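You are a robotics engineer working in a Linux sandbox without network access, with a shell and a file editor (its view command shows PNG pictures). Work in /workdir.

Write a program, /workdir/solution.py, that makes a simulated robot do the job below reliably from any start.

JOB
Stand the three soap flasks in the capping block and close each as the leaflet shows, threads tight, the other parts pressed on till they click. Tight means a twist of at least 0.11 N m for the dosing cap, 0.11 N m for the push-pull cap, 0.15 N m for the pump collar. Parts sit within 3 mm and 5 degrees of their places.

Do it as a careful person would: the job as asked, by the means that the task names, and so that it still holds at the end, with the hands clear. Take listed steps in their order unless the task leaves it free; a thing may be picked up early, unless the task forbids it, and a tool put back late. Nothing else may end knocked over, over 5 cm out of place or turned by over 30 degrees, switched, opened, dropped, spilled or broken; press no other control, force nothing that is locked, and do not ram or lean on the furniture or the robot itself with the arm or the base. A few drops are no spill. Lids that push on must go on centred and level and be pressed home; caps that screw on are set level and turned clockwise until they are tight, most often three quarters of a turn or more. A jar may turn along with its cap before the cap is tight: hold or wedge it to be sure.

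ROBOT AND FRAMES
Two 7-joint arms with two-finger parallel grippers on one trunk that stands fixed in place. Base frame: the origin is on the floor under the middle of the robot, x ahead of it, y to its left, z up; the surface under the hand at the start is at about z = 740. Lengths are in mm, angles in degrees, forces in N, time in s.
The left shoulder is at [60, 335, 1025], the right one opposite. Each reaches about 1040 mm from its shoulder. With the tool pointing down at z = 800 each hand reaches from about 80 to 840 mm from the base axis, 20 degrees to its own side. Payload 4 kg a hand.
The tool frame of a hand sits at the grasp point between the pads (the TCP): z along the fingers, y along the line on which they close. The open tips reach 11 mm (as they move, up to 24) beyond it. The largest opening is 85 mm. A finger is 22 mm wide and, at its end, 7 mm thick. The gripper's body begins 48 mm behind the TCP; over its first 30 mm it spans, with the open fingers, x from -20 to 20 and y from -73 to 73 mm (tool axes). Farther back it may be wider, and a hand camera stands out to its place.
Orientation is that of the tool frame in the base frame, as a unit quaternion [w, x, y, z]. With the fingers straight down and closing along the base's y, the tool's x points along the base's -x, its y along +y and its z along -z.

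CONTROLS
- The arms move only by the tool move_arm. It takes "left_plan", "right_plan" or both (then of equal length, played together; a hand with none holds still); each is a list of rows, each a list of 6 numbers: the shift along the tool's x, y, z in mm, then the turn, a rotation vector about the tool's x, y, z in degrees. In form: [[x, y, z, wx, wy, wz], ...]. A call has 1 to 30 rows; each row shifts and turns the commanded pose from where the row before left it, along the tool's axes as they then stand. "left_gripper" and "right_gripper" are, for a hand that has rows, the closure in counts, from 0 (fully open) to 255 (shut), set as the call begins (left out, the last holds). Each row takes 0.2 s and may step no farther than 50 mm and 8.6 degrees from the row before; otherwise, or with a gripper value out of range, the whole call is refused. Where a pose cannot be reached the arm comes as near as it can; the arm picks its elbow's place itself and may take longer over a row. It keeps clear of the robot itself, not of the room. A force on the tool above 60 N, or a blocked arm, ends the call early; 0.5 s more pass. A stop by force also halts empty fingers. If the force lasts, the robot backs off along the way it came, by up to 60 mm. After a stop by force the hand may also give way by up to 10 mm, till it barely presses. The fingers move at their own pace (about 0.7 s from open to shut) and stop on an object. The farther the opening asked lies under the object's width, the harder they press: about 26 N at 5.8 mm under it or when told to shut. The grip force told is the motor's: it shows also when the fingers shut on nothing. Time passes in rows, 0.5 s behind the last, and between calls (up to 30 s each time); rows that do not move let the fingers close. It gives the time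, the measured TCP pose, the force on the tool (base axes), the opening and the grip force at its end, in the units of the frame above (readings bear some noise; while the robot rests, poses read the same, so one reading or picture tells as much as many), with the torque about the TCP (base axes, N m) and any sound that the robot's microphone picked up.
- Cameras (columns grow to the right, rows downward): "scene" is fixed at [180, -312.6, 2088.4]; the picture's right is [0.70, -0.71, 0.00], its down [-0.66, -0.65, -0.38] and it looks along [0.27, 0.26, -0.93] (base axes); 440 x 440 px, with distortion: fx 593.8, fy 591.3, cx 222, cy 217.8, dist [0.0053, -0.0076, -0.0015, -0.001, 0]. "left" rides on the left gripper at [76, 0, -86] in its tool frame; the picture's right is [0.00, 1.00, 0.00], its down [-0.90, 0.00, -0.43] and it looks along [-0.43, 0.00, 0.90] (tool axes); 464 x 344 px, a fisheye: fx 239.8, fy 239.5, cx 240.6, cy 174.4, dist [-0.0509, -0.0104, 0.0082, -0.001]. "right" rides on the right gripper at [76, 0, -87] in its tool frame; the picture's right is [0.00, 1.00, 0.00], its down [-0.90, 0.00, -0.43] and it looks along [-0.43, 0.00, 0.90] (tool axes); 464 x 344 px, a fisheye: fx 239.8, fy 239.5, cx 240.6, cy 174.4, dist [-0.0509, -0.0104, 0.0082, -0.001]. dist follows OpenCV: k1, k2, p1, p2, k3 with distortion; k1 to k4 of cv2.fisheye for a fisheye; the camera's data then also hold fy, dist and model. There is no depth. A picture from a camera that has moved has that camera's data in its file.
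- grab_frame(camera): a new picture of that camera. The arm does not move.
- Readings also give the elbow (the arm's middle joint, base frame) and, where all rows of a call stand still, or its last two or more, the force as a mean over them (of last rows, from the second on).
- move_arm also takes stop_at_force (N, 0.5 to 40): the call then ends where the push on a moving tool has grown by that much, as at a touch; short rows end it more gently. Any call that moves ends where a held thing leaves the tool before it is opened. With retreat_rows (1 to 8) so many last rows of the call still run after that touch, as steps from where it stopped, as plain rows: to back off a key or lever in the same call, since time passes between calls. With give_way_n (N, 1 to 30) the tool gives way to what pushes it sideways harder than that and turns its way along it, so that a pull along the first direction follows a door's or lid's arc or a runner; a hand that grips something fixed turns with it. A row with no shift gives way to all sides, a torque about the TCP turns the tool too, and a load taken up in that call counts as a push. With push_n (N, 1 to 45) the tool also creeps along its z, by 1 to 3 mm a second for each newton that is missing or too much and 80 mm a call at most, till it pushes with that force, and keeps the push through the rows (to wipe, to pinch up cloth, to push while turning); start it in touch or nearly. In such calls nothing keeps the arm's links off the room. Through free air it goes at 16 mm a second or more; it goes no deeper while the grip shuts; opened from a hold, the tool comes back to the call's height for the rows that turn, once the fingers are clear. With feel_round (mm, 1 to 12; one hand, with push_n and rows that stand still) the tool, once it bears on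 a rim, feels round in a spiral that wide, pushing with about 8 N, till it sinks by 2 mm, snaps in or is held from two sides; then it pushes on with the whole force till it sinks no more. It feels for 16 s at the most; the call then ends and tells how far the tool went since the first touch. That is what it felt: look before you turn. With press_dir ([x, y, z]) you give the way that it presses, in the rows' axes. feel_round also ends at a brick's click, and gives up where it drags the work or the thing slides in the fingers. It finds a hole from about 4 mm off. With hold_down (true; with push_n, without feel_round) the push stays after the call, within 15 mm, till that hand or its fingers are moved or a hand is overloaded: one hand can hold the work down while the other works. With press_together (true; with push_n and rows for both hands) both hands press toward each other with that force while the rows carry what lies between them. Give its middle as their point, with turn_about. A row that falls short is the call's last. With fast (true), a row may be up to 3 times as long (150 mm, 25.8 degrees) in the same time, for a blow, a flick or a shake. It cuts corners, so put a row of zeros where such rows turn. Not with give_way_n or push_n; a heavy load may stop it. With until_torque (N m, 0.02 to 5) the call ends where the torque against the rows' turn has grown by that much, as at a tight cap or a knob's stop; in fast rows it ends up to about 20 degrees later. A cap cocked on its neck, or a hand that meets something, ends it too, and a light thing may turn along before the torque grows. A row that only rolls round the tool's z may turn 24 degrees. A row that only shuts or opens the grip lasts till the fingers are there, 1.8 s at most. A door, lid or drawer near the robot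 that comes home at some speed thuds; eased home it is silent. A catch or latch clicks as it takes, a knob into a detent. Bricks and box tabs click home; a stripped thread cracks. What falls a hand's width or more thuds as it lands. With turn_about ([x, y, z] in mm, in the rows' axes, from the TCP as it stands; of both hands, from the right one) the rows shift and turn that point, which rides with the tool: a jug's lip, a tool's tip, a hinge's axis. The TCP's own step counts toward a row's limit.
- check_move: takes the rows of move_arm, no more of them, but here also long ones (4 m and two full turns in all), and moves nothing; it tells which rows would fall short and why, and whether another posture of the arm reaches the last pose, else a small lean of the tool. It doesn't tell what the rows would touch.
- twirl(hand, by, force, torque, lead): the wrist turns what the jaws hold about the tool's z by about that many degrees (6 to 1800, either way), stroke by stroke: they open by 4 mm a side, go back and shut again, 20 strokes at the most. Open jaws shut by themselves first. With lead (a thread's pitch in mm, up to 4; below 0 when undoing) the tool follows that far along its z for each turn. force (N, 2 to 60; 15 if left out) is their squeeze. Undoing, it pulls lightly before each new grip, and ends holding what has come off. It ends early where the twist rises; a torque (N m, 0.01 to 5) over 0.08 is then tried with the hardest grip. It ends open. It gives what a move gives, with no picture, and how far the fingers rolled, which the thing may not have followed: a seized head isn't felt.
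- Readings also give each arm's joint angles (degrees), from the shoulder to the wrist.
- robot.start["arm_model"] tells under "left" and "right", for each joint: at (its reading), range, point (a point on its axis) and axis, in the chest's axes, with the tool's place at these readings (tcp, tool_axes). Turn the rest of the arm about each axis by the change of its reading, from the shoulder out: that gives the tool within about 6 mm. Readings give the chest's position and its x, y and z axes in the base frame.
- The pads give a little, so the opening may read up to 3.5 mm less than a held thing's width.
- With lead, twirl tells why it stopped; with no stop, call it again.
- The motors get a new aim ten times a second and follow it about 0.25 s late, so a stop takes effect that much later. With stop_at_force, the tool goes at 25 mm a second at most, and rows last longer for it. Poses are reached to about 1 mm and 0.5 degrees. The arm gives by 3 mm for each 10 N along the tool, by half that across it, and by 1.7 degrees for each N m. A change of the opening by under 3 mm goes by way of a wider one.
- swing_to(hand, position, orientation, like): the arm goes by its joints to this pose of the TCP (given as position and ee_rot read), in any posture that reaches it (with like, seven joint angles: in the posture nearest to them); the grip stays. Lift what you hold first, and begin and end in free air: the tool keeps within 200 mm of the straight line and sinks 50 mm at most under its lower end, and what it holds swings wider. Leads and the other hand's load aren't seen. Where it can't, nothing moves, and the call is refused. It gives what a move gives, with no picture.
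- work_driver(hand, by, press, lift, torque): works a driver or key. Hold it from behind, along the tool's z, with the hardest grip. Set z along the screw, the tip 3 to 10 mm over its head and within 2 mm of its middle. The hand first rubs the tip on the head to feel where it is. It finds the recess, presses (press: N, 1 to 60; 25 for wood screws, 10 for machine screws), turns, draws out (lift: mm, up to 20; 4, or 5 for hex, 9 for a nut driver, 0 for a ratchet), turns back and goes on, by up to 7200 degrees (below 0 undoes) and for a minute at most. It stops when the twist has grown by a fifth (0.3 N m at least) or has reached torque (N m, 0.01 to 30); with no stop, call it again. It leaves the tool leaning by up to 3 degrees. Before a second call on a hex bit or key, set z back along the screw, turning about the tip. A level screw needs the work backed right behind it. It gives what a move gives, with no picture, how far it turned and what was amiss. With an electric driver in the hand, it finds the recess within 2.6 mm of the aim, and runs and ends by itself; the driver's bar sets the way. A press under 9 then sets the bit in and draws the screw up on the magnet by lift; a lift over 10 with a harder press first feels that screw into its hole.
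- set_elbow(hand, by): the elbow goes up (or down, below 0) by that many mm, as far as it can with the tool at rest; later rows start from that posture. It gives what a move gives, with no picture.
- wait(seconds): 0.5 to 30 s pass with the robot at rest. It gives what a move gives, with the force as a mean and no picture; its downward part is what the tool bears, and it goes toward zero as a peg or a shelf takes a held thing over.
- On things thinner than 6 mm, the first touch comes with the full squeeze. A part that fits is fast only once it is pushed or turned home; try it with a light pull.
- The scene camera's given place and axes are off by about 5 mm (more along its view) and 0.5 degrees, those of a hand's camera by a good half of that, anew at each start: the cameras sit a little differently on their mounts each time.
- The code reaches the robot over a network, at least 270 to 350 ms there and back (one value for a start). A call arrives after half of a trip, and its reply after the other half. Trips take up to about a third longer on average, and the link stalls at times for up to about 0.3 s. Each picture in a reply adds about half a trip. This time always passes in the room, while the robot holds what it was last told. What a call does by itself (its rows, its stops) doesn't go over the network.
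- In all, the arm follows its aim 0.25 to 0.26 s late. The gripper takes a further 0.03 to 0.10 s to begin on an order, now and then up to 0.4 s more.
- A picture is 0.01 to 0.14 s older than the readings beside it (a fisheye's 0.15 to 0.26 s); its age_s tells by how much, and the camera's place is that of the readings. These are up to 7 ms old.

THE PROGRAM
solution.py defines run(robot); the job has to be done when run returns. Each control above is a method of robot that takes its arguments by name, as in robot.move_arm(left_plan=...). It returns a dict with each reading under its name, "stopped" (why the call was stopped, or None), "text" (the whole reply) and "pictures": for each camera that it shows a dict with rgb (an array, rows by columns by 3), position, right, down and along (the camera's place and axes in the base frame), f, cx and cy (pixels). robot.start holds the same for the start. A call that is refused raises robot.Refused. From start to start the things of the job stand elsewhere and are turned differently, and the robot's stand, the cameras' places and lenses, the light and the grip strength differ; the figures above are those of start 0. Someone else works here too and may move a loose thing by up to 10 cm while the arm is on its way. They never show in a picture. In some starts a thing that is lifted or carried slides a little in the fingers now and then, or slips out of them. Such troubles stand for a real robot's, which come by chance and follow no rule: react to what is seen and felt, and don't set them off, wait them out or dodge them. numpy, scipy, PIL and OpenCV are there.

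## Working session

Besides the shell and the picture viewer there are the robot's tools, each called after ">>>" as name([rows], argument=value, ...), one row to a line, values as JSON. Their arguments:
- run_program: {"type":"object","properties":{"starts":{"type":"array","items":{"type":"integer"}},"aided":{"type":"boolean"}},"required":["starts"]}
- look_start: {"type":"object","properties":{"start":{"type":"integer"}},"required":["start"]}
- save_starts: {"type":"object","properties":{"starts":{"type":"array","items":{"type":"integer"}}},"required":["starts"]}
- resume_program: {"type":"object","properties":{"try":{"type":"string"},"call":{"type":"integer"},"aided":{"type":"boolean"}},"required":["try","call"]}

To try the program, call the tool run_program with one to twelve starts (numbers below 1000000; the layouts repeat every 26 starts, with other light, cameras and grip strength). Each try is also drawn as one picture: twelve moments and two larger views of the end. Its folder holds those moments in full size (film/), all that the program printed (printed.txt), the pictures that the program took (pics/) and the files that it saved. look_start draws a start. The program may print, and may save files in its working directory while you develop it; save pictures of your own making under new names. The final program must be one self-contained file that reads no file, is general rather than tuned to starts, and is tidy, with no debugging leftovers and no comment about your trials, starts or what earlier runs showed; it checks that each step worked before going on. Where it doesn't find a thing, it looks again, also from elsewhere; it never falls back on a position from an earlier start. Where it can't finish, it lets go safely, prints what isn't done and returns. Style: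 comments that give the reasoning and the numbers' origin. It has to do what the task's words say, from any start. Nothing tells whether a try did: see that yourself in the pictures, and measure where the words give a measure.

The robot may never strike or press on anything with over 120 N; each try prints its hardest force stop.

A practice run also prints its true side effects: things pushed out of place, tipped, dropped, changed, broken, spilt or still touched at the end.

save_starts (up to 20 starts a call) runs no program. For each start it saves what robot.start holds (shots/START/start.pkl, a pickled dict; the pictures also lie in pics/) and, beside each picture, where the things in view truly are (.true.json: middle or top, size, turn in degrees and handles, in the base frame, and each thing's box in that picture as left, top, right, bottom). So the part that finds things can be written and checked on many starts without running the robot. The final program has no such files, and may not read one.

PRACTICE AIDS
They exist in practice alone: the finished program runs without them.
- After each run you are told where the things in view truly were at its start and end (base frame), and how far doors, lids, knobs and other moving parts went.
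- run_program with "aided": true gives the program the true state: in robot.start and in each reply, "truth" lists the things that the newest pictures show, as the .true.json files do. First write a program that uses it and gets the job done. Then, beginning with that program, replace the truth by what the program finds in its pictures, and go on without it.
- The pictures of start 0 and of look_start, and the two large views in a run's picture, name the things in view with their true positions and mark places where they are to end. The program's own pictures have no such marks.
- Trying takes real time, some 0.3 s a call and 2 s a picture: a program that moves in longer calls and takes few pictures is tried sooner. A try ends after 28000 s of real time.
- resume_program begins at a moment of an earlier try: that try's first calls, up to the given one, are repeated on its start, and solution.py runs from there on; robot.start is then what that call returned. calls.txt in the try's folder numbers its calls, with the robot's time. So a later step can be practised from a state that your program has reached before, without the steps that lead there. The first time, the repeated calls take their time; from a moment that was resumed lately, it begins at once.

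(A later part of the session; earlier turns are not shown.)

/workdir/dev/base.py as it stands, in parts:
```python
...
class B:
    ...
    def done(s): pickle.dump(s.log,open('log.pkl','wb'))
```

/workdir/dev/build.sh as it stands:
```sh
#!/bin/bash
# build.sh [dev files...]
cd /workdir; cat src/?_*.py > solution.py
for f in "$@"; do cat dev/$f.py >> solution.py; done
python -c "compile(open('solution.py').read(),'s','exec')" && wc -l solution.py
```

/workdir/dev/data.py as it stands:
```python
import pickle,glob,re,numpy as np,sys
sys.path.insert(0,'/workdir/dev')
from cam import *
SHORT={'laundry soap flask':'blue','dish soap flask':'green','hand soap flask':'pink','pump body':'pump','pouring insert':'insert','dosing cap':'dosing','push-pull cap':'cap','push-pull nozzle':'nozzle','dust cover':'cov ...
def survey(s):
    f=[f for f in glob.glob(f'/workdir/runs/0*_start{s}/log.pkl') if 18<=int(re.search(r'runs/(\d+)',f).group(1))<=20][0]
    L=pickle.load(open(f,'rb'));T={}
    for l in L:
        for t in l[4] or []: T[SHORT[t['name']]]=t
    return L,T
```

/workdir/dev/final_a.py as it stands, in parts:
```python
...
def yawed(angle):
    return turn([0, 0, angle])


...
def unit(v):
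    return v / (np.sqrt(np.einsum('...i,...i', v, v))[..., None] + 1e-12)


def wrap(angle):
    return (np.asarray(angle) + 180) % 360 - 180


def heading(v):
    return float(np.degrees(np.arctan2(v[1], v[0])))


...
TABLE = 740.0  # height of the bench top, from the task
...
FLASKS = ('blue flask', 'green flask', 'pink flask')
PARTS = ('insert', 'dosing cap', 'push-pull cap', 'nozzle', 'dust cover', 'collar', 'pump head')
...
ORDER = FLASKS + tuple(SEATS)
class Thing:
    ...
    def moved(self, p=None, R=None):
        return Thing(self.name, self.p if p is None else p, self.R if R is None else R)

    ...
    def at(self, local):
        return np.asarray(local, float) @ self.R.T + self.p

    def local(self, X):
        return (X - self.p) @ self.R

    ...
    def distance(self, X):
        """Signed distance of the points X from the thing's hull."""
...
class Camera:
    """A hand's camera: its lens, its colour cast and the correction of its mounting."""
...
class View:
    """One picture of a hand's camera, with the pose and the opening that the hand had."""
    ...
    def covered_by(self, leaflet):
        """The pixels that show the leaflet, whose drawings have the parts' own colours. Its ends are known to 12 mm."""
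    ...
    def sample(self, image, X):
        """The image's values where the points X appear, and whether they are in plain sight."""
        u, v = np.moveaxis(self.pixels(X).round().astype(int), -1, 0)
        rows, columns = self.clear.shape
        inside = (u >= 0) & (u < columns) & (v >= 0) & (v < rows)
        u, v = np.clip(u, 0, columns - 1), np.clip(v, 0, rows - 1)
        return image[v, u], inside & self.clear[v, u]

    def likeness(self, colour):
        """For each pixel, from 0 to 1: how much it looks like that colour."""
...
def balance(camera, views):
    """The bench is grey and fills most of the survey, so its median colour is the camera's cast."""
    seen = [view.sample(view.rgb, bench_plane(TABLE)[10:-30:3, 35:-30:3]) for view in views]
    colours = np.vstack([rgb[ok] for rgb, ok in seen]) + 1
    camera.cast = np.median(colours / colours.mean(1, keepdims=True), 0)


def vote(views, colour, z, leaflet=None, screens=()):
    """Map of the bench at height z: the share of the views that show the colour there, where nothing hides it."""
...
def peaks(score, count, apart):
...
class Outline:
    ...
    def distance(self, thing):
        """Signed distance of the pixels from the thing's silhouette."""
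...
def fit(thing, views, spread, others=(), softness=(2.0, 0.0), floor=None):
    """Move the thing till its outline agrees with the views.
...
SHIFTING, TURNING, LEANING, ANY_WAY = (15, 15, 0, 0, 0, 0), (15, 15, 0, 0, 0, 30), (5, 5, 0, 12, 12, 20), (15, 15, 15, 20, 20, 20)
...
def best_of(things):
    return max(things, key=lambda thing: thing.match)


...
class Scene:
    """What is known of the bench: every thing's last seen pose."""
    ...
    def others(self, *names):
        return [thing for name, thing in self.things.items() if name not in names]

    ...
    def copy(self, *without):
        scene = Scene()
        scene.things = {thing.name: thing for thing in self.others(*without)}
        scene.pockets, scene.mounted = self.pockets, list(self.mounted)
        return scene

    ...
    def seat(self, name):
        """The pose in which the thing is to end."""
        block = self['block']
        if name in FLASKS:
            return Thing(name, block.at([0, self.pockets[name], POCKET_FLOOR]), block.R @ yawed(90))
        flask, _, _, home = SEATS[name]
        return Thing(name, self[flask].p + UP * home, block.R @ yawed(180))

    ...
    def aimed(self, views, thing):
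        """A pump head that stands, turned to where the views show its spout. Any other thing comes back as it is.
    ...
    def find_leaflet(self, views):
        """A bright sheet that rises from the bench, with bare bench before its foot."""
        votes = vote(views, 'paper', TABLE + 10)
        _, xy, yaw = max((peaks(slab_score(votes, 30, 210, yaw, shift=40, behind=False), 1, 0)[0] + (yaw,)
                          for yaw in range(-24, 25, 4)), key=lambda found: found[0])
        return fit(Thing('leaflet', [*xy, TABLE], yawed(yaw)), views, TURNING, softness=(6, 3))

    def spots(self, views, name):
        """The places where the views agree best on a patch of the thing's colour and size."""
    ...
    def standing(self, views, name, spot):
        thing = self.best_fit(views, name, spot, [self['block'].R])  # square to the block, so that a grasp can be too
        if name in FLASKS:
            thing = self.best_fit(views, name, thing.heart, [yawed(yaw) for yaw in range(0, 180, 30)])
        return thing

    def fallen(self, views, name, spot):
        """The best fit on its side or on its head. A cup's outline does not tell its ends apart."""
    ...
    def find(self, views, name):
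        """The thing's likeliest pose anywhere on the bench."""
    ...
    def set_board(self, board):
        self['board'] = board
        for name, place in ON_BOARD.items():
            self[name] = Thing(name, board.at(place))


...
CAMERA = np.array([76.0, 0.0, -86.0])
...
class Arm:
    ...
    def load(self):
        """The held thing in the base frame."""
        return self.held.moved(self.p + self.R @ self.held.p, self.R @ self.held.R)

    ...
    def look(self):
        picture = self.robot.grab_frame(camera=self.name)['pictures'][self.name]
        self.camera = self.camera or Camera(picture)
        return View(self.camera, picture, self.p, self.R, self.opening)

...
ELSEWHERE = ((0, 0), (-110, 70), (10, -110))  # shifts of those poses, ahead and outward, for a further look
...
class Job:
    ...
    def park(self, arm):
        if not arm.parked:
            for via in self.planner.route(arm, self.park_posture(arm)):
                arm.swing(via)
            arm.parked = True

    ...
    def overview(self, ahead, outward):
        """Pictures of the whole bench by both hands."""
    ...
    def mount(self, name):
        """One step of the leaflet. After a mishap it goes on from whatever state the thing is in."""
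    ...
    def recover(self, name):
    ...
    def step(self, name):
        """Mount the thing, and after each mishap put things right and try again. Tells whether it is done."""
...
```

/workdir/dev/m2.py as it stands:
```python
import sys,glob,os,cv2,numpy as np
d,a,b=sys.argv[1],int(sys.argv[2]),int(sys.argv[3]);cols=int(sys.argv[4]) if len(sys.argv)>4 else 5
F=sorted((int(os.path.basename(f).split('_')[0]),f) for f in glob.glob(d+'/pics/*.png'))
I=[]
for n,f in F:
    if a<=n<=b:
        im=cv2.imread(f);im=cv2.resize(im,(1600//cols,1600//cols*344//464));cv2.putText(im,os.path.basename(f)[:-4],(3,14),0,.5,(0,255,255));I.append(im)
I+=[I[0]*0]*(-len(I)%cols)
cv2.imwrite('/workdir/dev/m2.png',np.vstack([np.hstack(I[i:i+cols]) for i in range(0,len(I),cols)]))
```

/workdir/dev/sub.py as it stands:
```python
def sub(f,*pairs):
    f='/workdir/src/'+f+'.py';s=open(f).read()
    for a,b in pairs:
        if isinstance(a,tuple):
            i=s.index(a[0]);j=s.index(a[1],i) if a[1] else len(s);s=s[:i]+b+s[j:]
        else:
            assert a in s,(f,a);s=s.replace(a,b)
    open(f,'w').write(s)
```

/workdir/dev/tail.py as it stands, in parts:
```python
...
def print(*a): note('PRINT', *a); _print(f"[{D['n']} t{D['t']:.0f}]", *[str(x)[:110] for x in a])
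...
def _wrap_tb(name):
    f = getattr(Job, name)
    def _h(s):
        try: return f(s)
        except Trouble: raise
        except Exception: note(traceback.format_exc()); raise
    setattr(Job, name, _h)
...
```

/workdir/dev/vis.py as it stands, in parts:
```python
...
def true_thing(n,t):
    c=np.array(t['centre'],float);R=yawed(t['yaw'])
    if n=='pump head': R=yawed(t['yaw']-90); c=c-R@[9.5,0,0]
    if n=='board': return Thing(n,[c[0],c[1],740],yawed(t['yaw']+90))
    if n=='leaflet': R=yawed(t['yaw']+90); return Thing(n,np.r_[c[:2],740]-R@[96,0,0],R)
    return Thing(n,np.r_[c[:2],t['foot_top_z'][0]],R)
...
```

View /workdir/dev/m2.png

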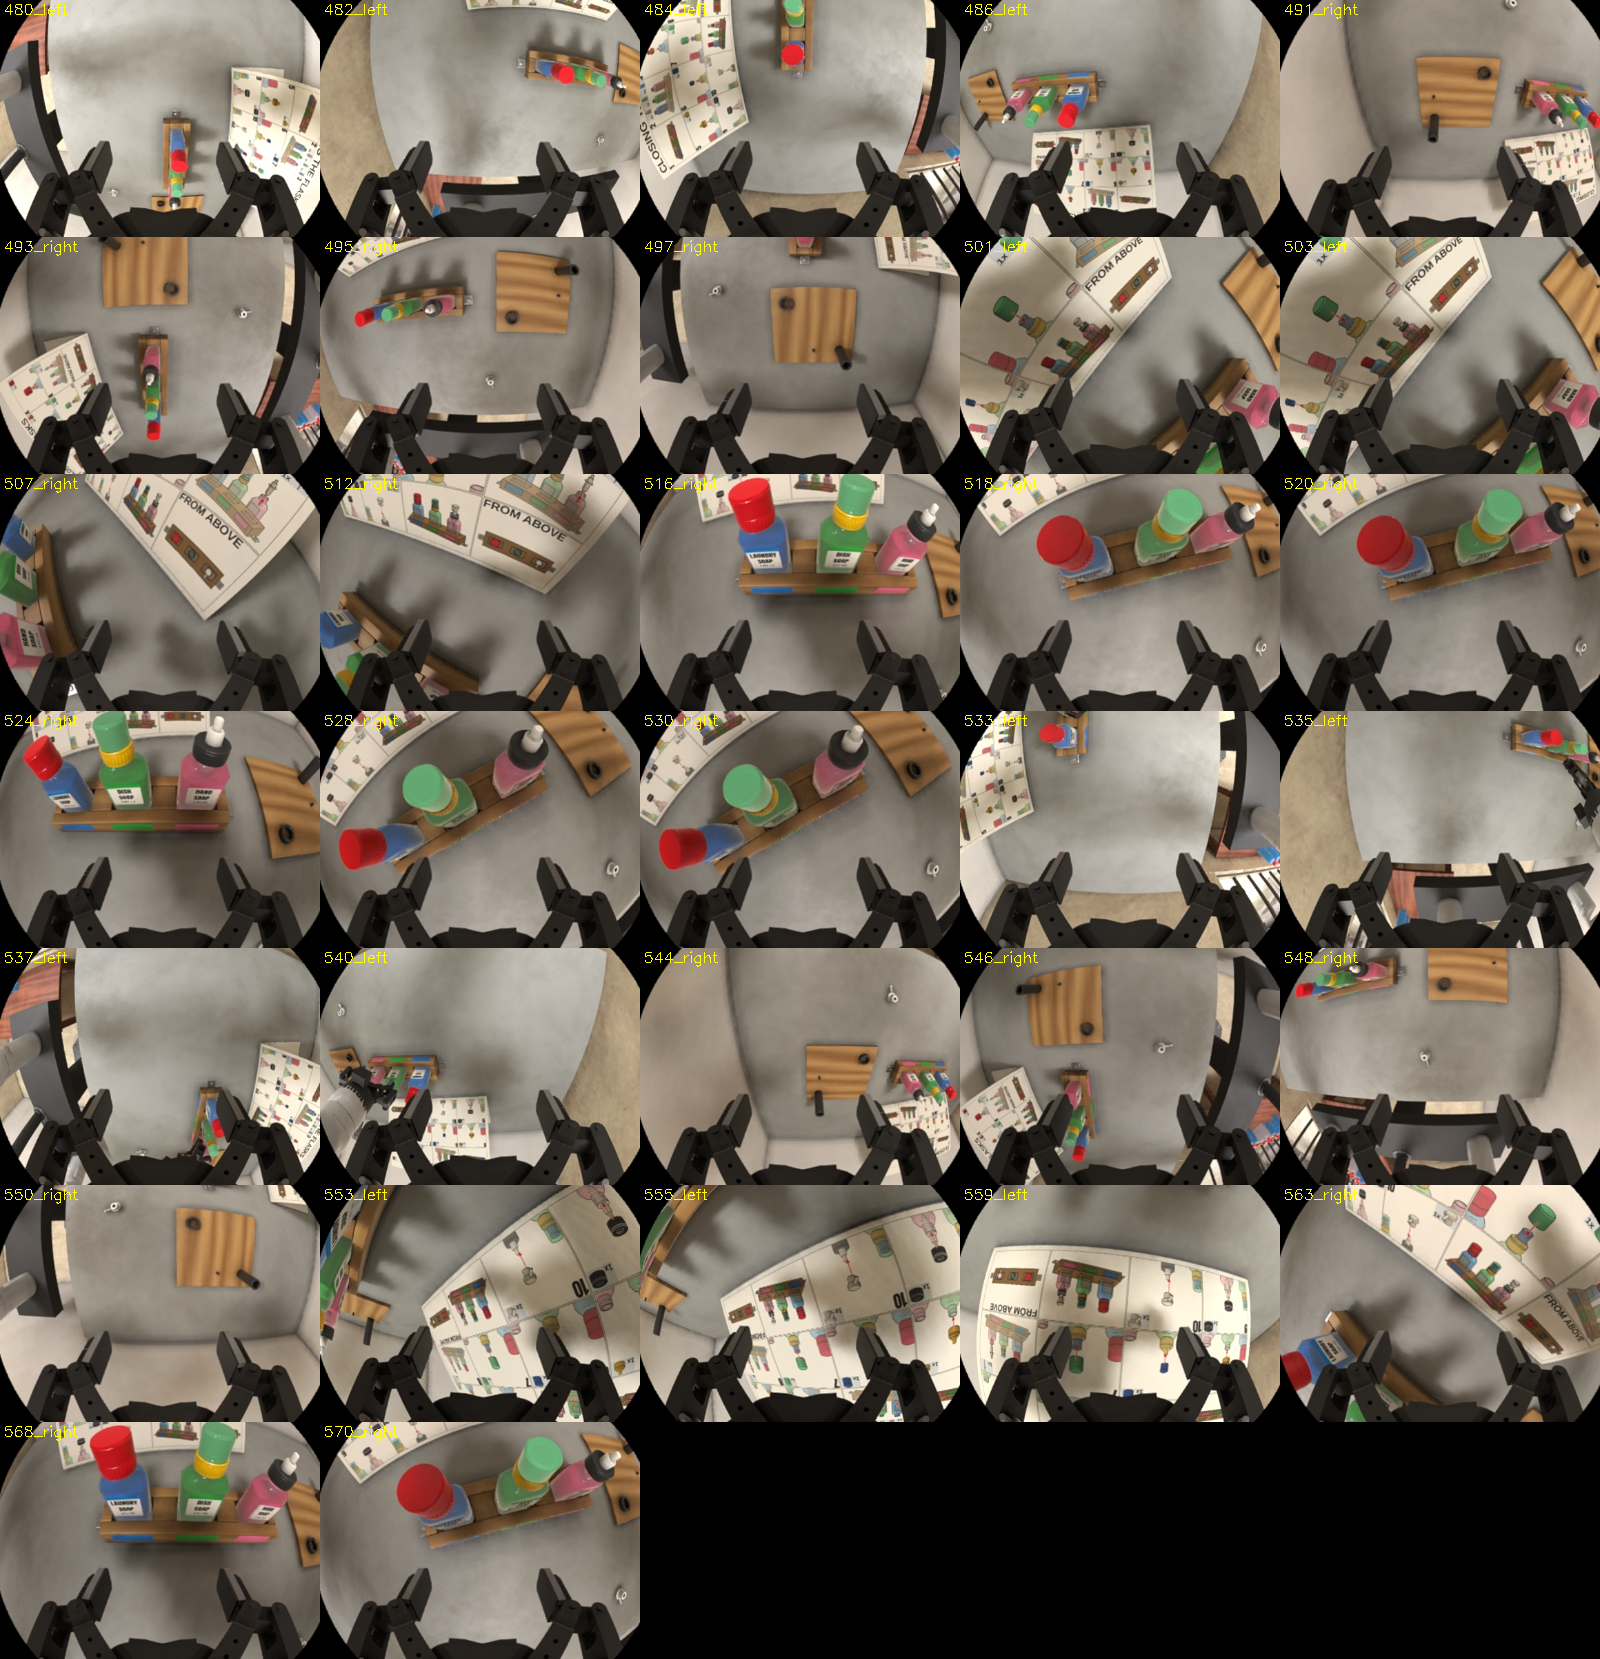

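```bash
cd /workdir/dev; cat > pv.py <<'EOF'
"views from the pictures of a clean run"
from mock import *
import json
cv2.setNumThreads(1)
CR=np.c_[[0,1,0],unit(np.array([-.903,0,-.429])),unit(np.array([-.429,0,.903]))]
class Pics:
    def __init__(s,d):
        s.F=sorted((int(os.path.basename(f).split('_')[0]),f) for f in glob.glob(f'/workdir/runs/{d}/pics/*.png') if 'scene' not in f);s.cams={}
        s.F=[x for x in s.F if x[0]>0]
    def view(s,f):
        pic=json.load(open(f[:-3]+'json'));pic['rgb']=cv2.imread(f)[...,::-1].copy();arm=f.split('_')[-1][:-4]
        c=s.cams.setdefault(arm,Camera(pic));R=np.c_[pic['right'],pic['down'],pic['along']]@CR.T
        v=View(c,pic,np.array(pic['position'])-R@CAMERA,R,85);v.f=os.path.basename(f);return v
    def between(s,a,b): return [s.view(f) for n,f in s.F if a<=n<=b]
    def survey(s):
        V=[s.view(f) for n,f in s.F[:8]]
        for c in s.cams.values(): balance(c,[v for v in V if v.camera is c])
        S=Scene();S.survey(V);return S,V
EOF
cat > t18.py <<'EOF'
from pv import *
P=Pics('044_start232');S,V0=P.survey()
L=S['leaflet'];print('leaflet',L.at([96,0,0]),heading(L.R[:,0]),L.match,'true 919,128,6')
for k in ORDER[:-1]: S[k]=S.seat(k);S.mounted.append(k)
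del S.things['pump head']
V=P.between(480,497);name='pump head'
z=TABLE+5+.6*24
tall=[o for o in S.others(name) if o.name in (*FLASKS,'pump')]
votes=vote(V,'white',z,S['leaflet'],tall)
score = cv2.GaussianBlur(votes, (0, 0), 1.3) - cv2.GaussianBlur(votes, (0, 0), 6)
print(peaks(score,8,25));print(S.spots(V,name))
for sp in S.spots(V,name)+[np.array([425,-140,z])]:
    a,b=S.standing(V,name,sp),S.fallen(V,name,sp);print(sp,a.p,a.match,b.middle,b.tilt,b.match,score[int((sp[0]-280)/4),int((sp[1]+600)/4)])
im=cv2.resize((votes*255).astype(np.uint8),None,fx=4,fy=4)
rows=[np.hstack([np.dstack([v.likeness('white')*255]*2+[np.maximum(v.likeness('white')*255,v.covered_by(L)*90)]).astype(np.uint8) for v in V[i:i+4]]) for i in (0,4)]
W=rows[0].shape[1]
cv2.imwrite('m2.png',np.vstack(rows+[np.pad(np.dstack([im]*3),((0,0),(0,W-im.shape[1]),(0,0)))]))
EOF
python t18.py
```

```text
leaflet [925.  128.5 740. ] 5.971654640331502 0.2253870815038681 true 919,128,6
[(0.5391733050346375, array([ 280., -196.])), (0.5337796211242676, array([ 280., -224.])), (0.5294362306594849, array([ 280., -256.])), (0.49504339694976807, array([ 280., -168.])), (0.3729397654533386, array([ 284., -144.])), (0.36956262588500977, array([ 280., -300.])), (0.3587074279785156, array([ 424., -144.])), (0.2622624635696411, array([ 280., -120.]))]
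[array([ 424. , -144. ,  759.4]), array([800. , 300. , 759.4]), array([820. , 140. , 759.4])]
[ 424.  -144.   759.4] [ 427.  -145.1  740. ] 0.18719671666622162 [ 423.7 -140.3  750.5] 73.00000000003503 0.3215864896774292 0.35870743
[800.  300.  759.4] [820.7 290.8 740. ] 0.5093919038772583 [818.9 293.5 750.5] 73.00000000003503 0.2699132263660431 0.24412276
[820.  140.  759.4] [833.2 135.4 740. ] 0.1263904571533203 [838.1 120.6 752. ] 179.99988540334746 0.32355839014053345 0.24095802
[ 425.  -140.   759.4] [ 427.  -145.1  740. ] 0.17731395363807678 [ 423.6 -149.3  750.5] 73.00000000003503 0.31299734115600586 0.31761193
```

View /workdir/dev/m2.png

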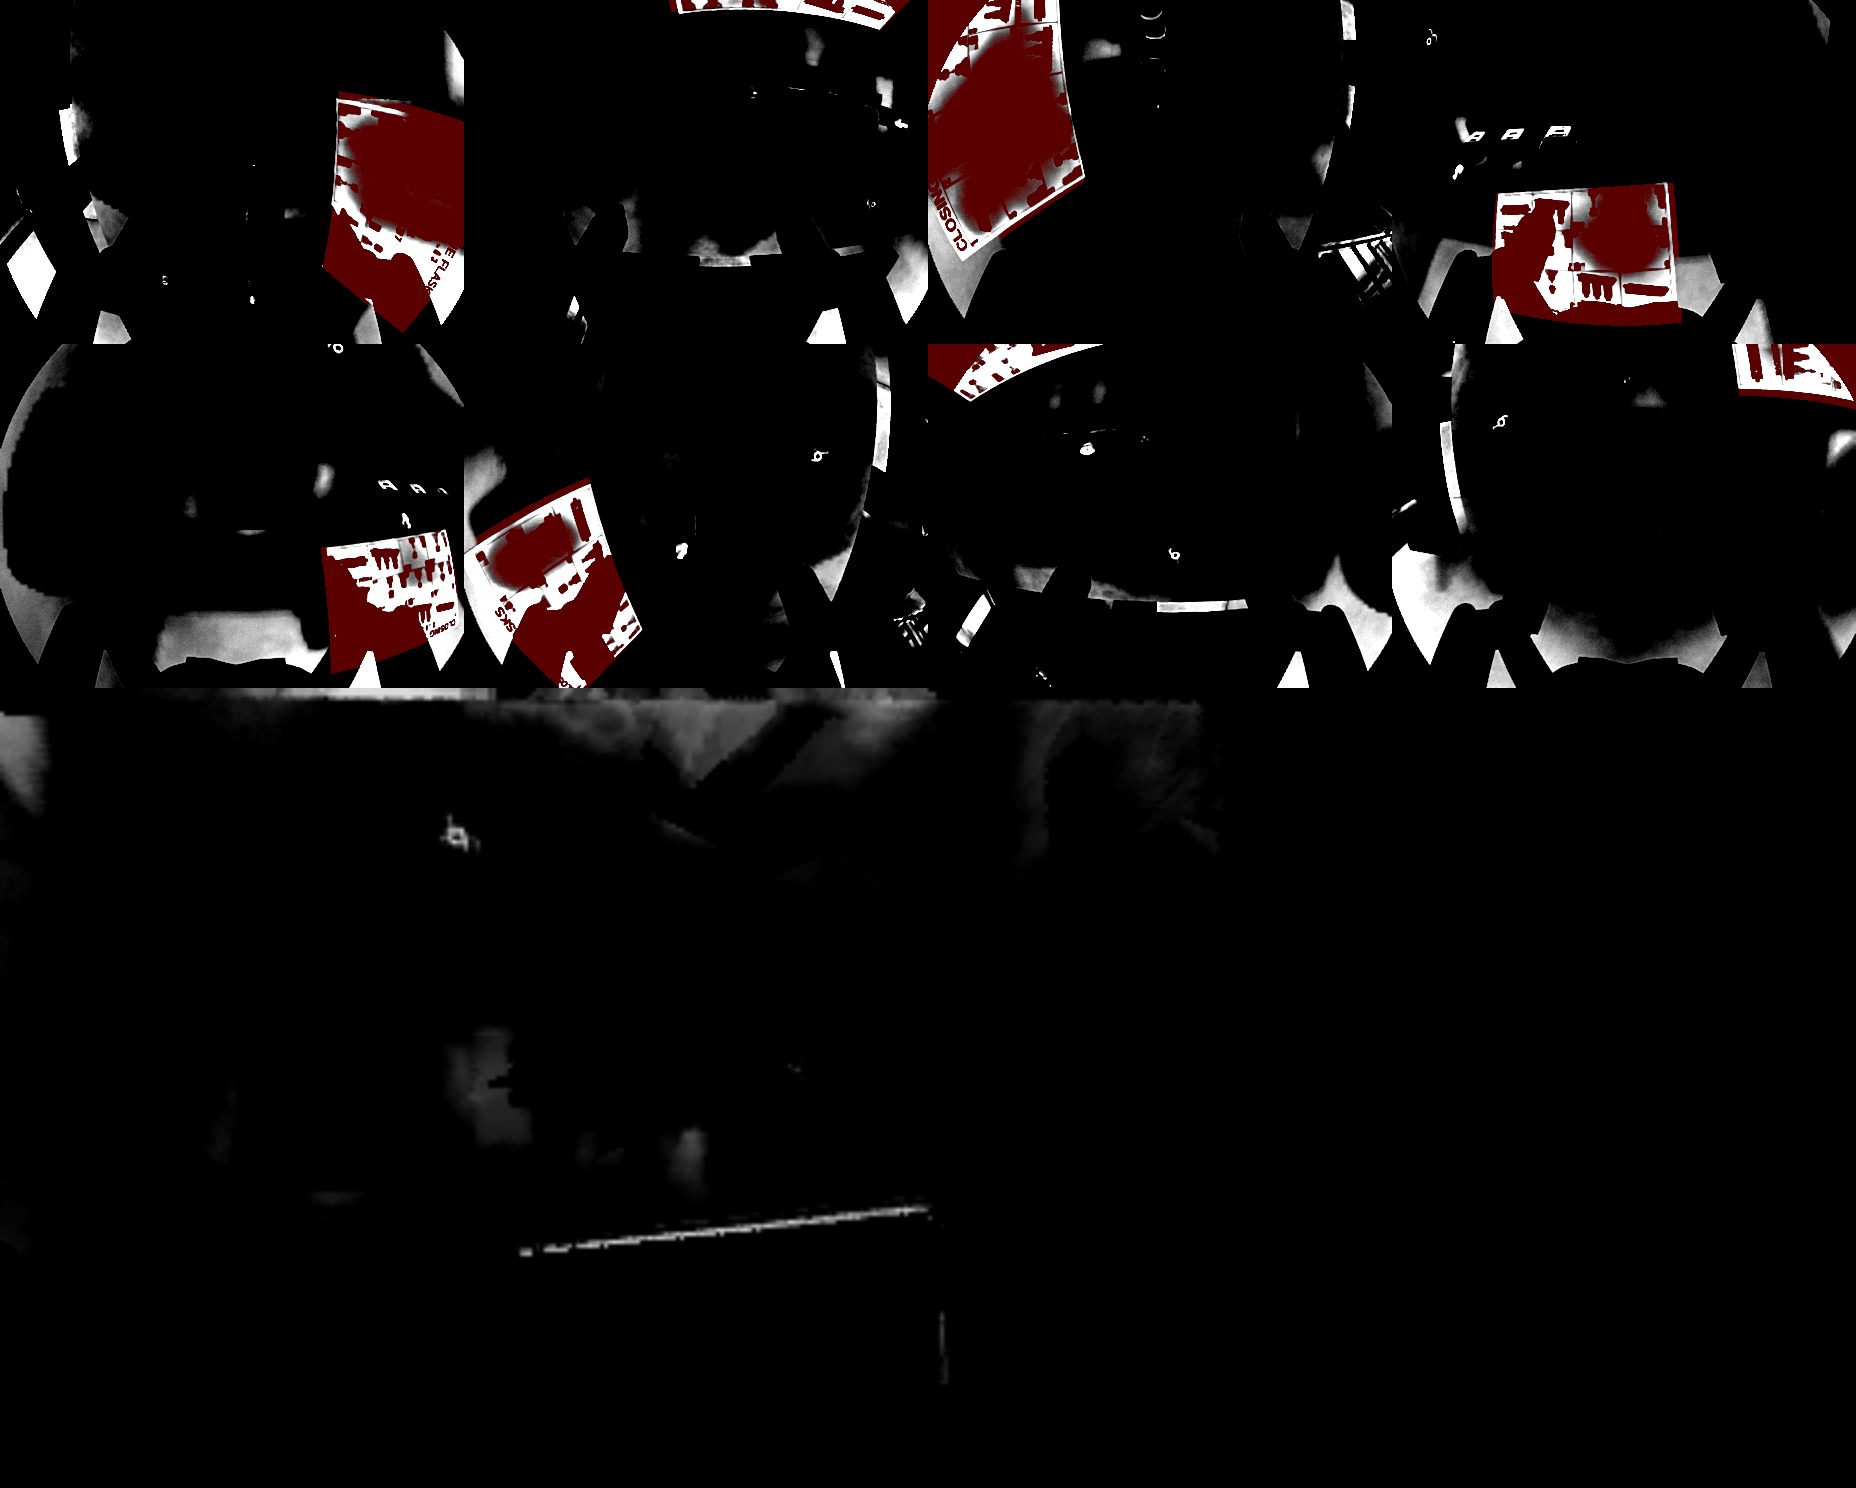

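```bash
cd /workdir; ls runs/044_start232/pics | grep png | sort -n | tail -120 | tr '\n' ' '; python dev/m2.py runs/044_start232 1030 1200 4; cd dev; cat > t19.py <<'EOF'
from pv import *
from multiprocessing import Pool
def one(d):
    P=Pics(d);S,V=P.survey();n=int(d.split('start')[1])
    pickle.dump(({k:(t.p,t.R,t.match) for k,t in S.things.items()},S.pockets,{a:(c.mount,c.cast) for a,c in P.cams.items()}),open(f'/tmp/sv{n}.pkl','wb'))
    t=TR[n%26].get('leaflet');L=S['leaflet']
    out=f"{n} match {L.match:.2f}"
    L2=S.find_leaflet(V);L3=fit(L2,V,TURNING,softness=(2,1))
    if t:
        T=true_thing('leaflet',t)
        for x in (L,L2,L3): out+=f' | {T.local(x.p)[:2]} {wrap(heading(x.R[:,0])-heading(T.R[:,0])):.1f} {x.match:.2f}'
    return out
D=sorted(os.path.basename(d) for d in glob.glob('/workdir/runs/04[34]_start*'))
for r in Pool(2).imap(one,D): print(r,flush=True)
EOF
time python t19.py
```

```text
742_right.png 744_right.png 746_right.png 749_left.png 752_left.png 755_right.png 759_left.png 763_left.png 765_left.png 767_left.png 769_left.png 771_left.png 773_left.png 776_left.png 778_left.png 780_left.png 782_left.png 786_right.png 788_right.png 791_right.png 793_right.png 797_left.png 801_left.png 804_right.png 806_right.png 810_right.png 812_right.png 814_right.png 816_right.png 818_right.png 820_right.png 824_left.png 826_left.png 828_left.png 832_right.png 835_right.png 837_right.png 839_right.png 841_right.png 844_right.png 849_left.png 851_left.png 853_left.png 855_left.png 859_right.png 862_right.png 864_right.png 866_right.png 870_left.png 874_left.png 877_right.png 879_right.png 883_right.png 885_right.png 887_right.png 889_right.png 891_right.png 893_right.png 896_left.png 898_left.png 900_left.png 902_left.png 907_right.png 909_right.png 911_right.png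 913_right.png 917_left.png 921_left.png 924_right.png 926_right.png 930_right.png 932_right.png 934_right.png 936_right.png 938_right.png 940_right.png 943_left.png 946_left.png 948_left.png 952_right.png 955_left.png 957_left.png 961_left.png 964_left.png 968_left.png 970_left.png 972_left.png 974_left.png 976_left.png 978_left.png 984_left.png 986_left.png 988_left.png 990_left.png 994_right.png 996_right.png 998_right.png 1000_right.png 1004_left.png 1007_left.png 1010_right.png 1012_right.png 1016_right.png 1018_right.png 1020_right.png 1022_right.png 1024_right.png 1026_right.png 1029_left.png 1032_left.png 1034_left.png 1036_left.png 1040_right.png 1042_right.png 1044_right.png 1046_right.png 1049_left.png 1051_left.png 1054_left.png 1056_left.png 212 match 0.40 | [ 2.9 -1.9] 1.9 0.40 | [ 3.2 -0.6] 1.8 0.49 | [ 2.9 -0.6] 1.7 0.49
213 match 0.30 | [-0.7 -1.7] 0.2 0.30 | [-0.7  0.7] -0.4 0.33 | [-2.9  0.5] -0.4 0.42
214 match 0.22 | [-1.4 -4.1] 1.9 0.22 | [-1.6  0.2] 1.3 0.33 | [-2.   0.3] 1.4 0.34
215 match 0.44 | [-0.9  0.5] 0.1 0.44 | [0.7 1. ] 0.8 0.41 | [1.2 0.3] 1.4 0.46
216 match 0.16 | [14.3  2.4] -2.8 0.16 | [14.8  3. ] -3.3 0.20 | [18.1  4.3] -4.1 0.15
217 match 0.30 | [-1.9  0.3] -1.8 0.30 | [-0.4  0.8] -1.4 0.25 | [-1.7  0.6] -1.2 0.37
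218 match 0.23 | [-0.1 -3.3] -0.1 0.23 | [ 0.2 -0.2] 0.4 0.33 | [-1.1  0.2] 0.5 0.38
219 match 0.28 | [1.4 0.2] 1.8 0.28 | [-1.2  1.1] 1.3 0.45 | [-0.9  0.6] 1.4 0.45
220 match 0.34 | [ 8.2 -0.5] 4.2 0.34 | [5.9 0.1] 3.3 0.34 | [4.9 0.5] 3.2 0.32
221 match 0.29 | [7.6 0.7] 1.4 0.29 | [6.5 3.3] 1.2 0.29 | [6. 3.] 1.3 0.29
222 match 0.26 | [1.2 1.2] -1.1 0.26 | [0.6 1.2] -1.1 0.26 | [0.2 1.5] -1.1 0.29
223 match 0.21 | [11.2  6.2] -2.2 0.21 | [8.6 4.9] -2.6 0.24 | [10.9  6.2] -3.5 0.21
224 match 0.18 | [5.7 7.1] -2.7 0.18 | [3.7 5.8] -2.5 0.20 | [6.1 5.4] -2.7 0.17
225 match 0.49 | [-1.5  3.3] 0.0 0.49 | [0.7 1.9] -0.0 0.49 | [0.2 1.6] 0.2 0.52
226 match 0.45 | [1.7 0.2] 0.8 0.45 | [-0.7 -0.8] 0.9 0.49 | [-1.6 -1. ] 0.7 0.53
227 match 0.42 | [ 3.8 -2.8] 0.8 0.42 | [ 1.6 -1.1] 1.0 0.49 | [ 1.1 -1.1] 1.1 0.50
228 match 0.37 | [-1.5  0.6] -0.5 0.37 | [-2.9  0.8] -0.6 0.49 | [-3.6  0.8] -0.4 0.53
229 match 0.40 | [ 2.7 -0.8] 0.3 0.40 | [ 0.4 -0.1] 0.4 0.47 | [-0.7  0.1] 0.2 0.51
230 match 0.21 | [-0.2  2. ] -1.2 0.21 | [0.9 1.9] -1.8 0.19 | [0.8 2. ] -1.9 0.19
231 match 0.23 | [ 2.5 -4.1] 1.7 0.23 | [ 1.1 -3.1] 1.0 0.26 | [-0.2 -2. ] 1.0 0.32
232 match 0.23 | [ 6. -0.] -0.0 0.23 | [6.7 1.1] 0.7 0.21 | [7.1 1.6] 0.8 0.21
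233 match 0.06 | [12.  12.3] -0.3 0.06 | [7.1 8.3] -0.7 0.19 | [5.4 5.3] -1.0 0.17
234 match 0.43 | [-3.6 -0.8] -0.2 0.43 | [-3.6  0.2] -0.2 0.43 | [-4.3  0.3] -0.1 0.46
235 match 0.22 | [1.6 4. ] -0.3 0.22 | [2.3 2.9] -0.2 0.26 | [2.6 2.4] -0.4 0.24
real	6m28.158s
user	11m23.466s
sys	0m2.134s
```

View /workdir/dev/m2.png

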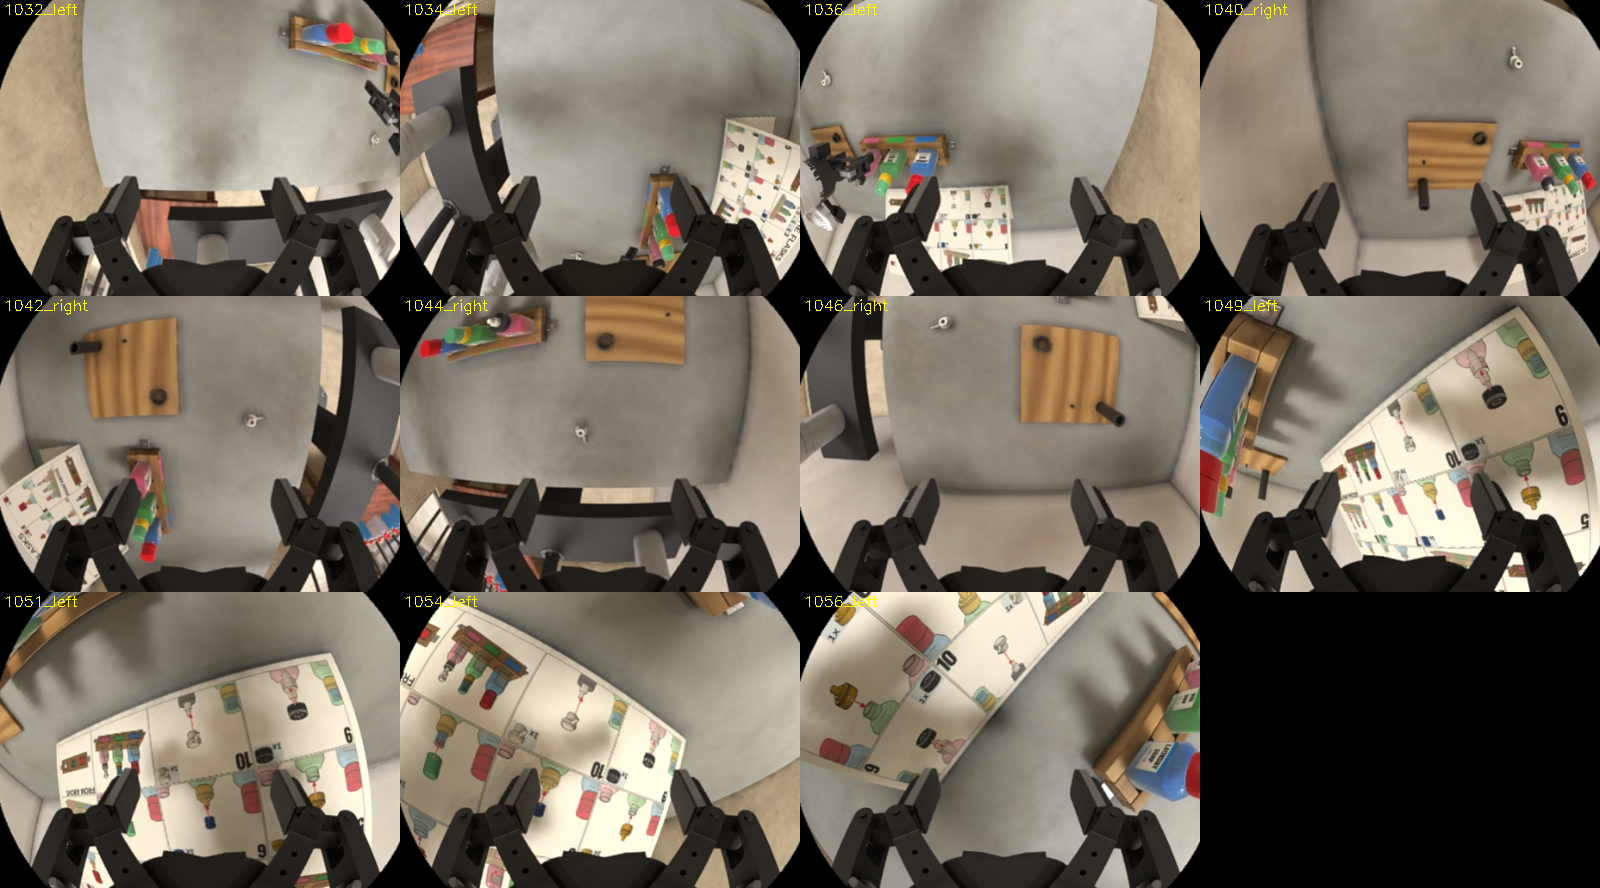

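```bash
cd /workdir/dev; cat >> pv.py <<'EOF'
def stored(d):
    P=Pics(d);n=int(d.split('start')[1]);V=[P.view(f) for _,f in P.F[:8]]
    th,po,ca=pickle.load(open(f'/tmp/sv{n}.pkl','rb'));S=Scene();S.pockets=po
    for k,(p,R,m) in th.items(): S[k]=Thing(k,p,R);S[k].match=m
    for a,(m,c) in ca.items(): P.cams[a].mount,P.cams[a].cast=m,c
    return P,S,V,n
D=sorted(os.path.basename(d) for d in glob.glob('/workdir/runs/04[34]_start*'))
EOF
cat > t20.py <<'EOF'
from pv import *
def footed(views, leaflet, lines, clip):
    guesses = [leaflet.moved(leaflet.at([x, 0, 0]), leaflet.R @ yawed(yaw)) for x in range(-26, 27, 2) for yaw in np.arange(-7, 7.1, 0.5)]
    lines = [[[6 + x, y, z] for y in range(-190, 191, 10) for x, z in side] for side in lines]
    X = np.array([guess.at(lines) for guess in guesses])
    steps = 0
    for view in views:
        value, ok = view.sample(np.log(view.rgb.min(2) + 8), X)
        steps += np.sum(np.clip(value[:, 0] - value[:, 1], -clip, clip) * ok.all(1), 1)
    return guesses[np.argmax(steps)]
for d in D:
    P,S,V,n=stored(d);T=true_thing('leaflet',TR[n%26]['leaflet']);L=S['leaflet'];out=f'{n}'
    t0=time.time()
    for x in (L,footed(V,L,([(2,4)],[(-4,0)]),.3),footed(V,L,([(1,2),(3,6)],[(-2,0),(-6,0)]),.3),footed(V,L,([(1.5,3)],[(-3,0)]),.6)): out+=f' | {T.local(x.p)[0]:5.1f} {wrap(heading(x.R[:,0])-heading(T.R[:,0])):5.1f}'
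    print(out,'%.1f'%(time.time()-t0))
EOF
python t20.py
```

```text
212 |   2.9   1.9 |  -5.1  -0.1 |  -3.1  -0.1 |  -3.1  -0.1 0.6
213 |  -0.7   0.2 |  -4.7  -0.3 |  -4.7  -0.3 |  -4.7  -0.3 0.6
214 |  -1.4   1.9 |  -5.4  -0.1 |  -5.4   0.4 |  -5.4   0.4 0.5
215 |  -0.9   0.1 |  -4.9  -0.4 |  -4.9   0.1 |  -2.9   0.1 0.4
216 |  14.3  -2.8 |  -3.6   0.7 |  -3.6   0.2 |  -3.6   0.2 0.4
217 |  -1.9  -1.8 |  -3.9  -0.3 |  -3.9  -0.3 |  -3.9  -0.3 0.4
218 |  -0.1  -0.1 |  -4.1   0.4 |  -4.1  -0.1 |  -4.1  -0.1 0.4
219 |   1.4   1.8 |  -4.6   0.3 |  -4.6  -0.2 |  -4.6  -0.2 0.4
220 |   8.2   4.2 |  -5.8  -0.3 |  -3.8  -0.3 |  -3.8  -0.3 0.4
221 |   7.6   1.4 |  -4.4  -0.6 |  -2.4  -0.6 |  -2.4  -0.6 0.5
222 |   1.2  -1.1 |  -4.8  -0.1 |  -4.8  -0.1 |  -4.8  -0.1 0.6
223 |  11.2  -2.2 |  -4.8  -0.7 |  -4.8  -0.2 |  -4.8  -0.2 0.6
224 |   5.7  -2.7 |  -6.3  -0.2 |  -6.3  -0.2 |  -6.3  -0.2 0.6
225 |  -1.5   0.0 |  -3.5  -1.0 |  -3.5  -0.5 |  -3.5  -0.5 0.6
226 |   1.7   0.8 |  -4.3   0.3 |  -4.3   0.3 |  -4.3   0.3 0.6
227 |   3.8   0.8 |  -4.2  -0.2 |  -4.2   0.3 |  -4.2   0.3 0.6
228 |  -1.5  -0.5 |  -3.5  -0.0 |  -3.5  -0.0 |  -3.5  -0.0 1.1
229 |   2.7   0.3 |  -5.3  -0.2 |  -5.3  -0.2 |  -5.3  -0.2 0.8
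230 |  -0.2  -1.2 |  -6.2  -0.7 |  -6.2  -0.2 |  -6.2  -0.2 0.6
231 |   2.5   1.7 |  -3.5  -0.3 |  -3.5   0.2 |  -3.5   0.2 1.2
232 |   6.0  -0.0 |  -4.0   0.5 |  -4.0   0.5 |  -4.0   0.5 0.7
233 |  12.0  -0.3 |  -6.0   0.2 |  -6.0  -0.3 |  -4.0  -0.3 0.9
234 |  -3.6  -0.2 |  -5.6   0.3 |  -5.6   0.3 |  -5.6   0.3 1.1
235 |   1.6  -0.3 |  -4.4   0.2 |  -4.4  -0.3 |  -4.4  -0.3 1.2
```

```bash
cd /workdir/dev; cat > e.py <<'EOF'
from sub import sub
sub('c_vision',('''"""The pixels that show the leaflet, whose drawings have the parts' own colours. Its ends are known to 12 mm."""''',
'''"""The pixels that show the leaflet, whose paper and drawings have the parts' own colours.

        Its ends are known to 12 mm, and its foot blurs over 4 mm.
        """'''),
("(hit[..., 2] > 0) & (hit[..., 2] < 268)","(hit[..., 2] > -4) & (hit[..., 2] < 268)"))
sub('d_scene',('''    def spots(self, views, name):''','''    def footed(self, views, leaflet):
        """The leaflet, moved to where its foot shows best as a step from the bench up to the brighter paper.

        Shadows leave its outline unsure by up to 15 mm and 4 degrees, and its margin could then pass for a white part.
        """
        guesses = [leaflet.moved(leaflet.at([x, 0, 0]), leaflet.R @ yawed(yaw))
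                   for x in range(-26, 27, 2) for yaw in np.arange(-7, 7.1, 0.5)]
        paper, bench = ([[x, y, z] for y in range(-190, 191, 10)] for x, z in ((3.5, 3), (-1, 0)))
        X, steps = np.array([guess.at([paper, bench]) for guess in guesses]), 0.0
        for view in views:
            level, ok = view.sample(np.log(view.rgb.min(2) + 8), X)
            steps = steps + np.sum(np.clip(level[:, 0] - level[:, 1], -0.6, 0.6) * ok.all(1), 1)
        return guesses[np.argmax(steps)]

    def spots(self, views, name):'''),
('''        return fit(self.aimed(views, rough), views, TURNING, screens, (1.5, 0))
''','''        return self.plausible(fit(self.aimed(views, rough), views, TURNING, screens, (1.5, 0)))

    def plausible(self, thing):
        """The thing, with no match left if it is within the leaflet: its outline has then caught the margin or a drawing."""
        thing.match *= self['leaflet'].distance(thing.middle) > 3
        return thing
'''),
('''        if self['leaflet'].distance(thing.middle) < 3:  # what the outline has caught is the leaflet's margin or a drawing
            thing.match = 0.0
''',''),
("        if askew.match > thing.match + margin and angle","        if self.plausible(askew).match > thing.match + margin and angle"),
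('''        upright, spot = max(((self.standing(views, name, spot), spot) for spot in spots), key=lambda pair: pair[0].match)
        fallen = self.fallen(views, name, upright.heart if name in PARTS else spots[0])
''','''        upright = best_of([self.standing(views, name, spot) for spot in spots])
        places = [upright.heart] * (name in PARTS)
        if name in FLASKS or np.linalg.norm(upright.heart - spots[0]) > 25:  # fallen, it may fit badly as if it stood
            places.append(spots[0])
        fallen = best_of([self.fallen(views, name, place) for place in places])
'''),
('''        self.set_board(self['board'])
        for name in ORDER:
''','''        self.set_board(self['board'])
        self['leaflet'] = self.footed(views, fit(self['leaflet'], views, TURNING, softness=(3,)))
        for name in ORDER:
'''))
sub('g_job',('''        for arm in self.arms:
            self.park(arm)
        views = []
        for shift in ELSEWHERE:
            views += self.overview(*shift)
            moved''','''        views = []
        for shift in ELSEWHERE:
            for arm in self.arms:
                self.park(arm)
            views += self.overview(*shift)
            moved'''))
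EOF
python e.py; ./build.sh; cat > t18.py <<'EOF'
from pv import *
P,S,V,n=stored('044_start232')
S['leaflet']=S.footed(V,fit(S['leaflet'],V,TURNING,softness=(3,)))
L=S['leaflet'];print('leaflet',L.at([96,0,0]),heading(L.R[:,0]),L.match,'true 919,128,6')
for k in ORDER[:-1]: S[k]=S.seat(k);S.mounted.append(k)
name='pump head';S[name]=Thing(name,[450,-100,740])
open('x12.py','w').write(f'''
STATE = { {k:(t.p.tolist(),t.R.tolist()) for k,t in S.things.items()} }, {S.pockets}, { {a:(c.mount.tolist(),c.cast.tolist()) for a,c in P.cams.items()} }
def _do(job):
    S = job.scene
    for k, (p, R) in STATE[0].items(): S[k] = Thing(k, p, R); S[k].match = 1.0
    S.pockets = STATE[1]; S.mounted += ORDER[:-1]; job.done += ORDER[:-1]; job.handled = 'pump head'
    for arm in job.arms:
        arm.look(); arm.camera.mount, arm.camera.cast = map(np.array, STATE[2][arm.name])
    job.arms[0].parked = True
    job.recover('pump head')
    if job.step('pump head'): job.done.append('pump head')
Job.do = _do; _wrap_tb('do')
''')
del S.things[name]
for a,b in ((480,497),(533,550),(1029,1046)):
    V=P.between(a,b);print(S.spots(V,name));t=S.find(V,name);print(t.middle,t.tilt,t.match)
EOF
python t18.py; sed -n 418,432p ../runs/044_start232/calls.txt
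```

```text
2196 solution.py
leaflet [918. 130. 740.] 6.519772590429999 0.0 true 919,128,6
[array([ 424. , -144. ,  759.4]), array([732. ,  88. , 759.4]), array([304. , 156. , 759.4])]
[ 423.5 -142.5  750.5] 73.00000000003504 0.29789459705352783
[array([ 428. , -144. ,  759.4]), array([ 672. , -140. ,  759.4]), array([ 696. , -136. ,  759.4])]
[ 427.4 -140.6  750.5] 73.00000000003503 0.2672111690044403
[array([ 428. , -148. ,  759.4]), array([ 692. , -136. ,  759.4]), array([724. ,  92. , 759.4])]
[ 426.3 -140.7  750.5] 73.00000000003503 0.258954793214798
418 1142.7 s grab_frame
419 1148.6 s move_arm
420 1152.4 s swing_to
421 1152.7 s grab_frame
422 1154.2 s swing_to
423 1156.7 s move_arm
424 1158.1 s move_arm
425 1159.6 s move_arm
426 1160.6 s move_arm
427 1163.5 s swing_to
428 1165.0 s move_arm
429 1168.0 s swing_to
430 1168.3 s grab_frame
431 1174.0 s swing_to
432 1174.2 s grab_frame
```

```bash
cd /workdir; grep -l "arm_model" dev/x*.py dev/tail.py; dev/build.sh tail x12
```

```text
2296 solution.py
```

>>> resume_program(try="044_start232", call=426)

```text
start 232: the program ran to its end; ended at 1498 s after 130 calls; force stops 0; side effects: none; picture: runs/045_start232/film.png
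truly, at the start (base frame, mm): laundry soap flask middle [630.0, 270.0, 800.0], turned -51.0 degrees; dish soap flask middle [550.0, 288.0, 800.0], turned 68.0 degrees; hand soap flask middle [755.0, 83.0, 800.0], turned 16.0 degrees; pump body middle [751.0, -319.0, 811.0], turned -90.0 degrees; pouring insert middle [545.0, -346.0, 753.0], turned 110.0 degrees; dosing cap middle [677.0, -159.0, 770.0], turned 58.0 degrees; push-pull cap middle [953.0, -258.0, 758.0], turned -79.0 degrees; push-pull nozzle middle [733.0, -70.0, 749.0], turned -29.0 degrees; dust cover middle [687.0, -428.0, 754.0], turned 113.0 degrees; pump collar middle [490.0, -106.0, 749.0], turned -138.0 degrees; pump head middle [755.0, -168.0, 762.0], turned -25.0 degrees; closure board middle [682.0, -257.0, 789.0], turned -90.0 degrees; closure leaflet middle [919.0, 128.0, 873.0], turned -84.0 degrees
truly, at the end (base frame, mm): laundry soap flask middle [660.0, 136.0, 808.0], turned -90.0 degrees; dish soap flask middle [661.0, 50.0, 808.0], turned 90.0 degrees; hand soap flask middle [660.0, -34.0, 808.0], turned -91.0 degrees; pump body middle [660.0, -34.0, 841.0], turned -60.0 degrees; dosing cap middle [660.0, 136.0, 874.0], turned -81.0 degrees; push-pull cap middle [661.0, 50.0, 871.0], turned 153.0 degrees; dust cover middle [661.0, 50.0, 886.0], turned -143.0 degrees; pump collar middle [660.0, -34.0, 864.0], turned 26.0 degrees; pump head middle [651.0, -34.0, 899.0], turned -91.0 degrees; closure board middle [682.0, -258.0, 789.0], turned -90.0 degrees
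[35 t1255] pump head: the pump head is not where it was
[130 t1498] The three flasks stand in the block and are closed.
```

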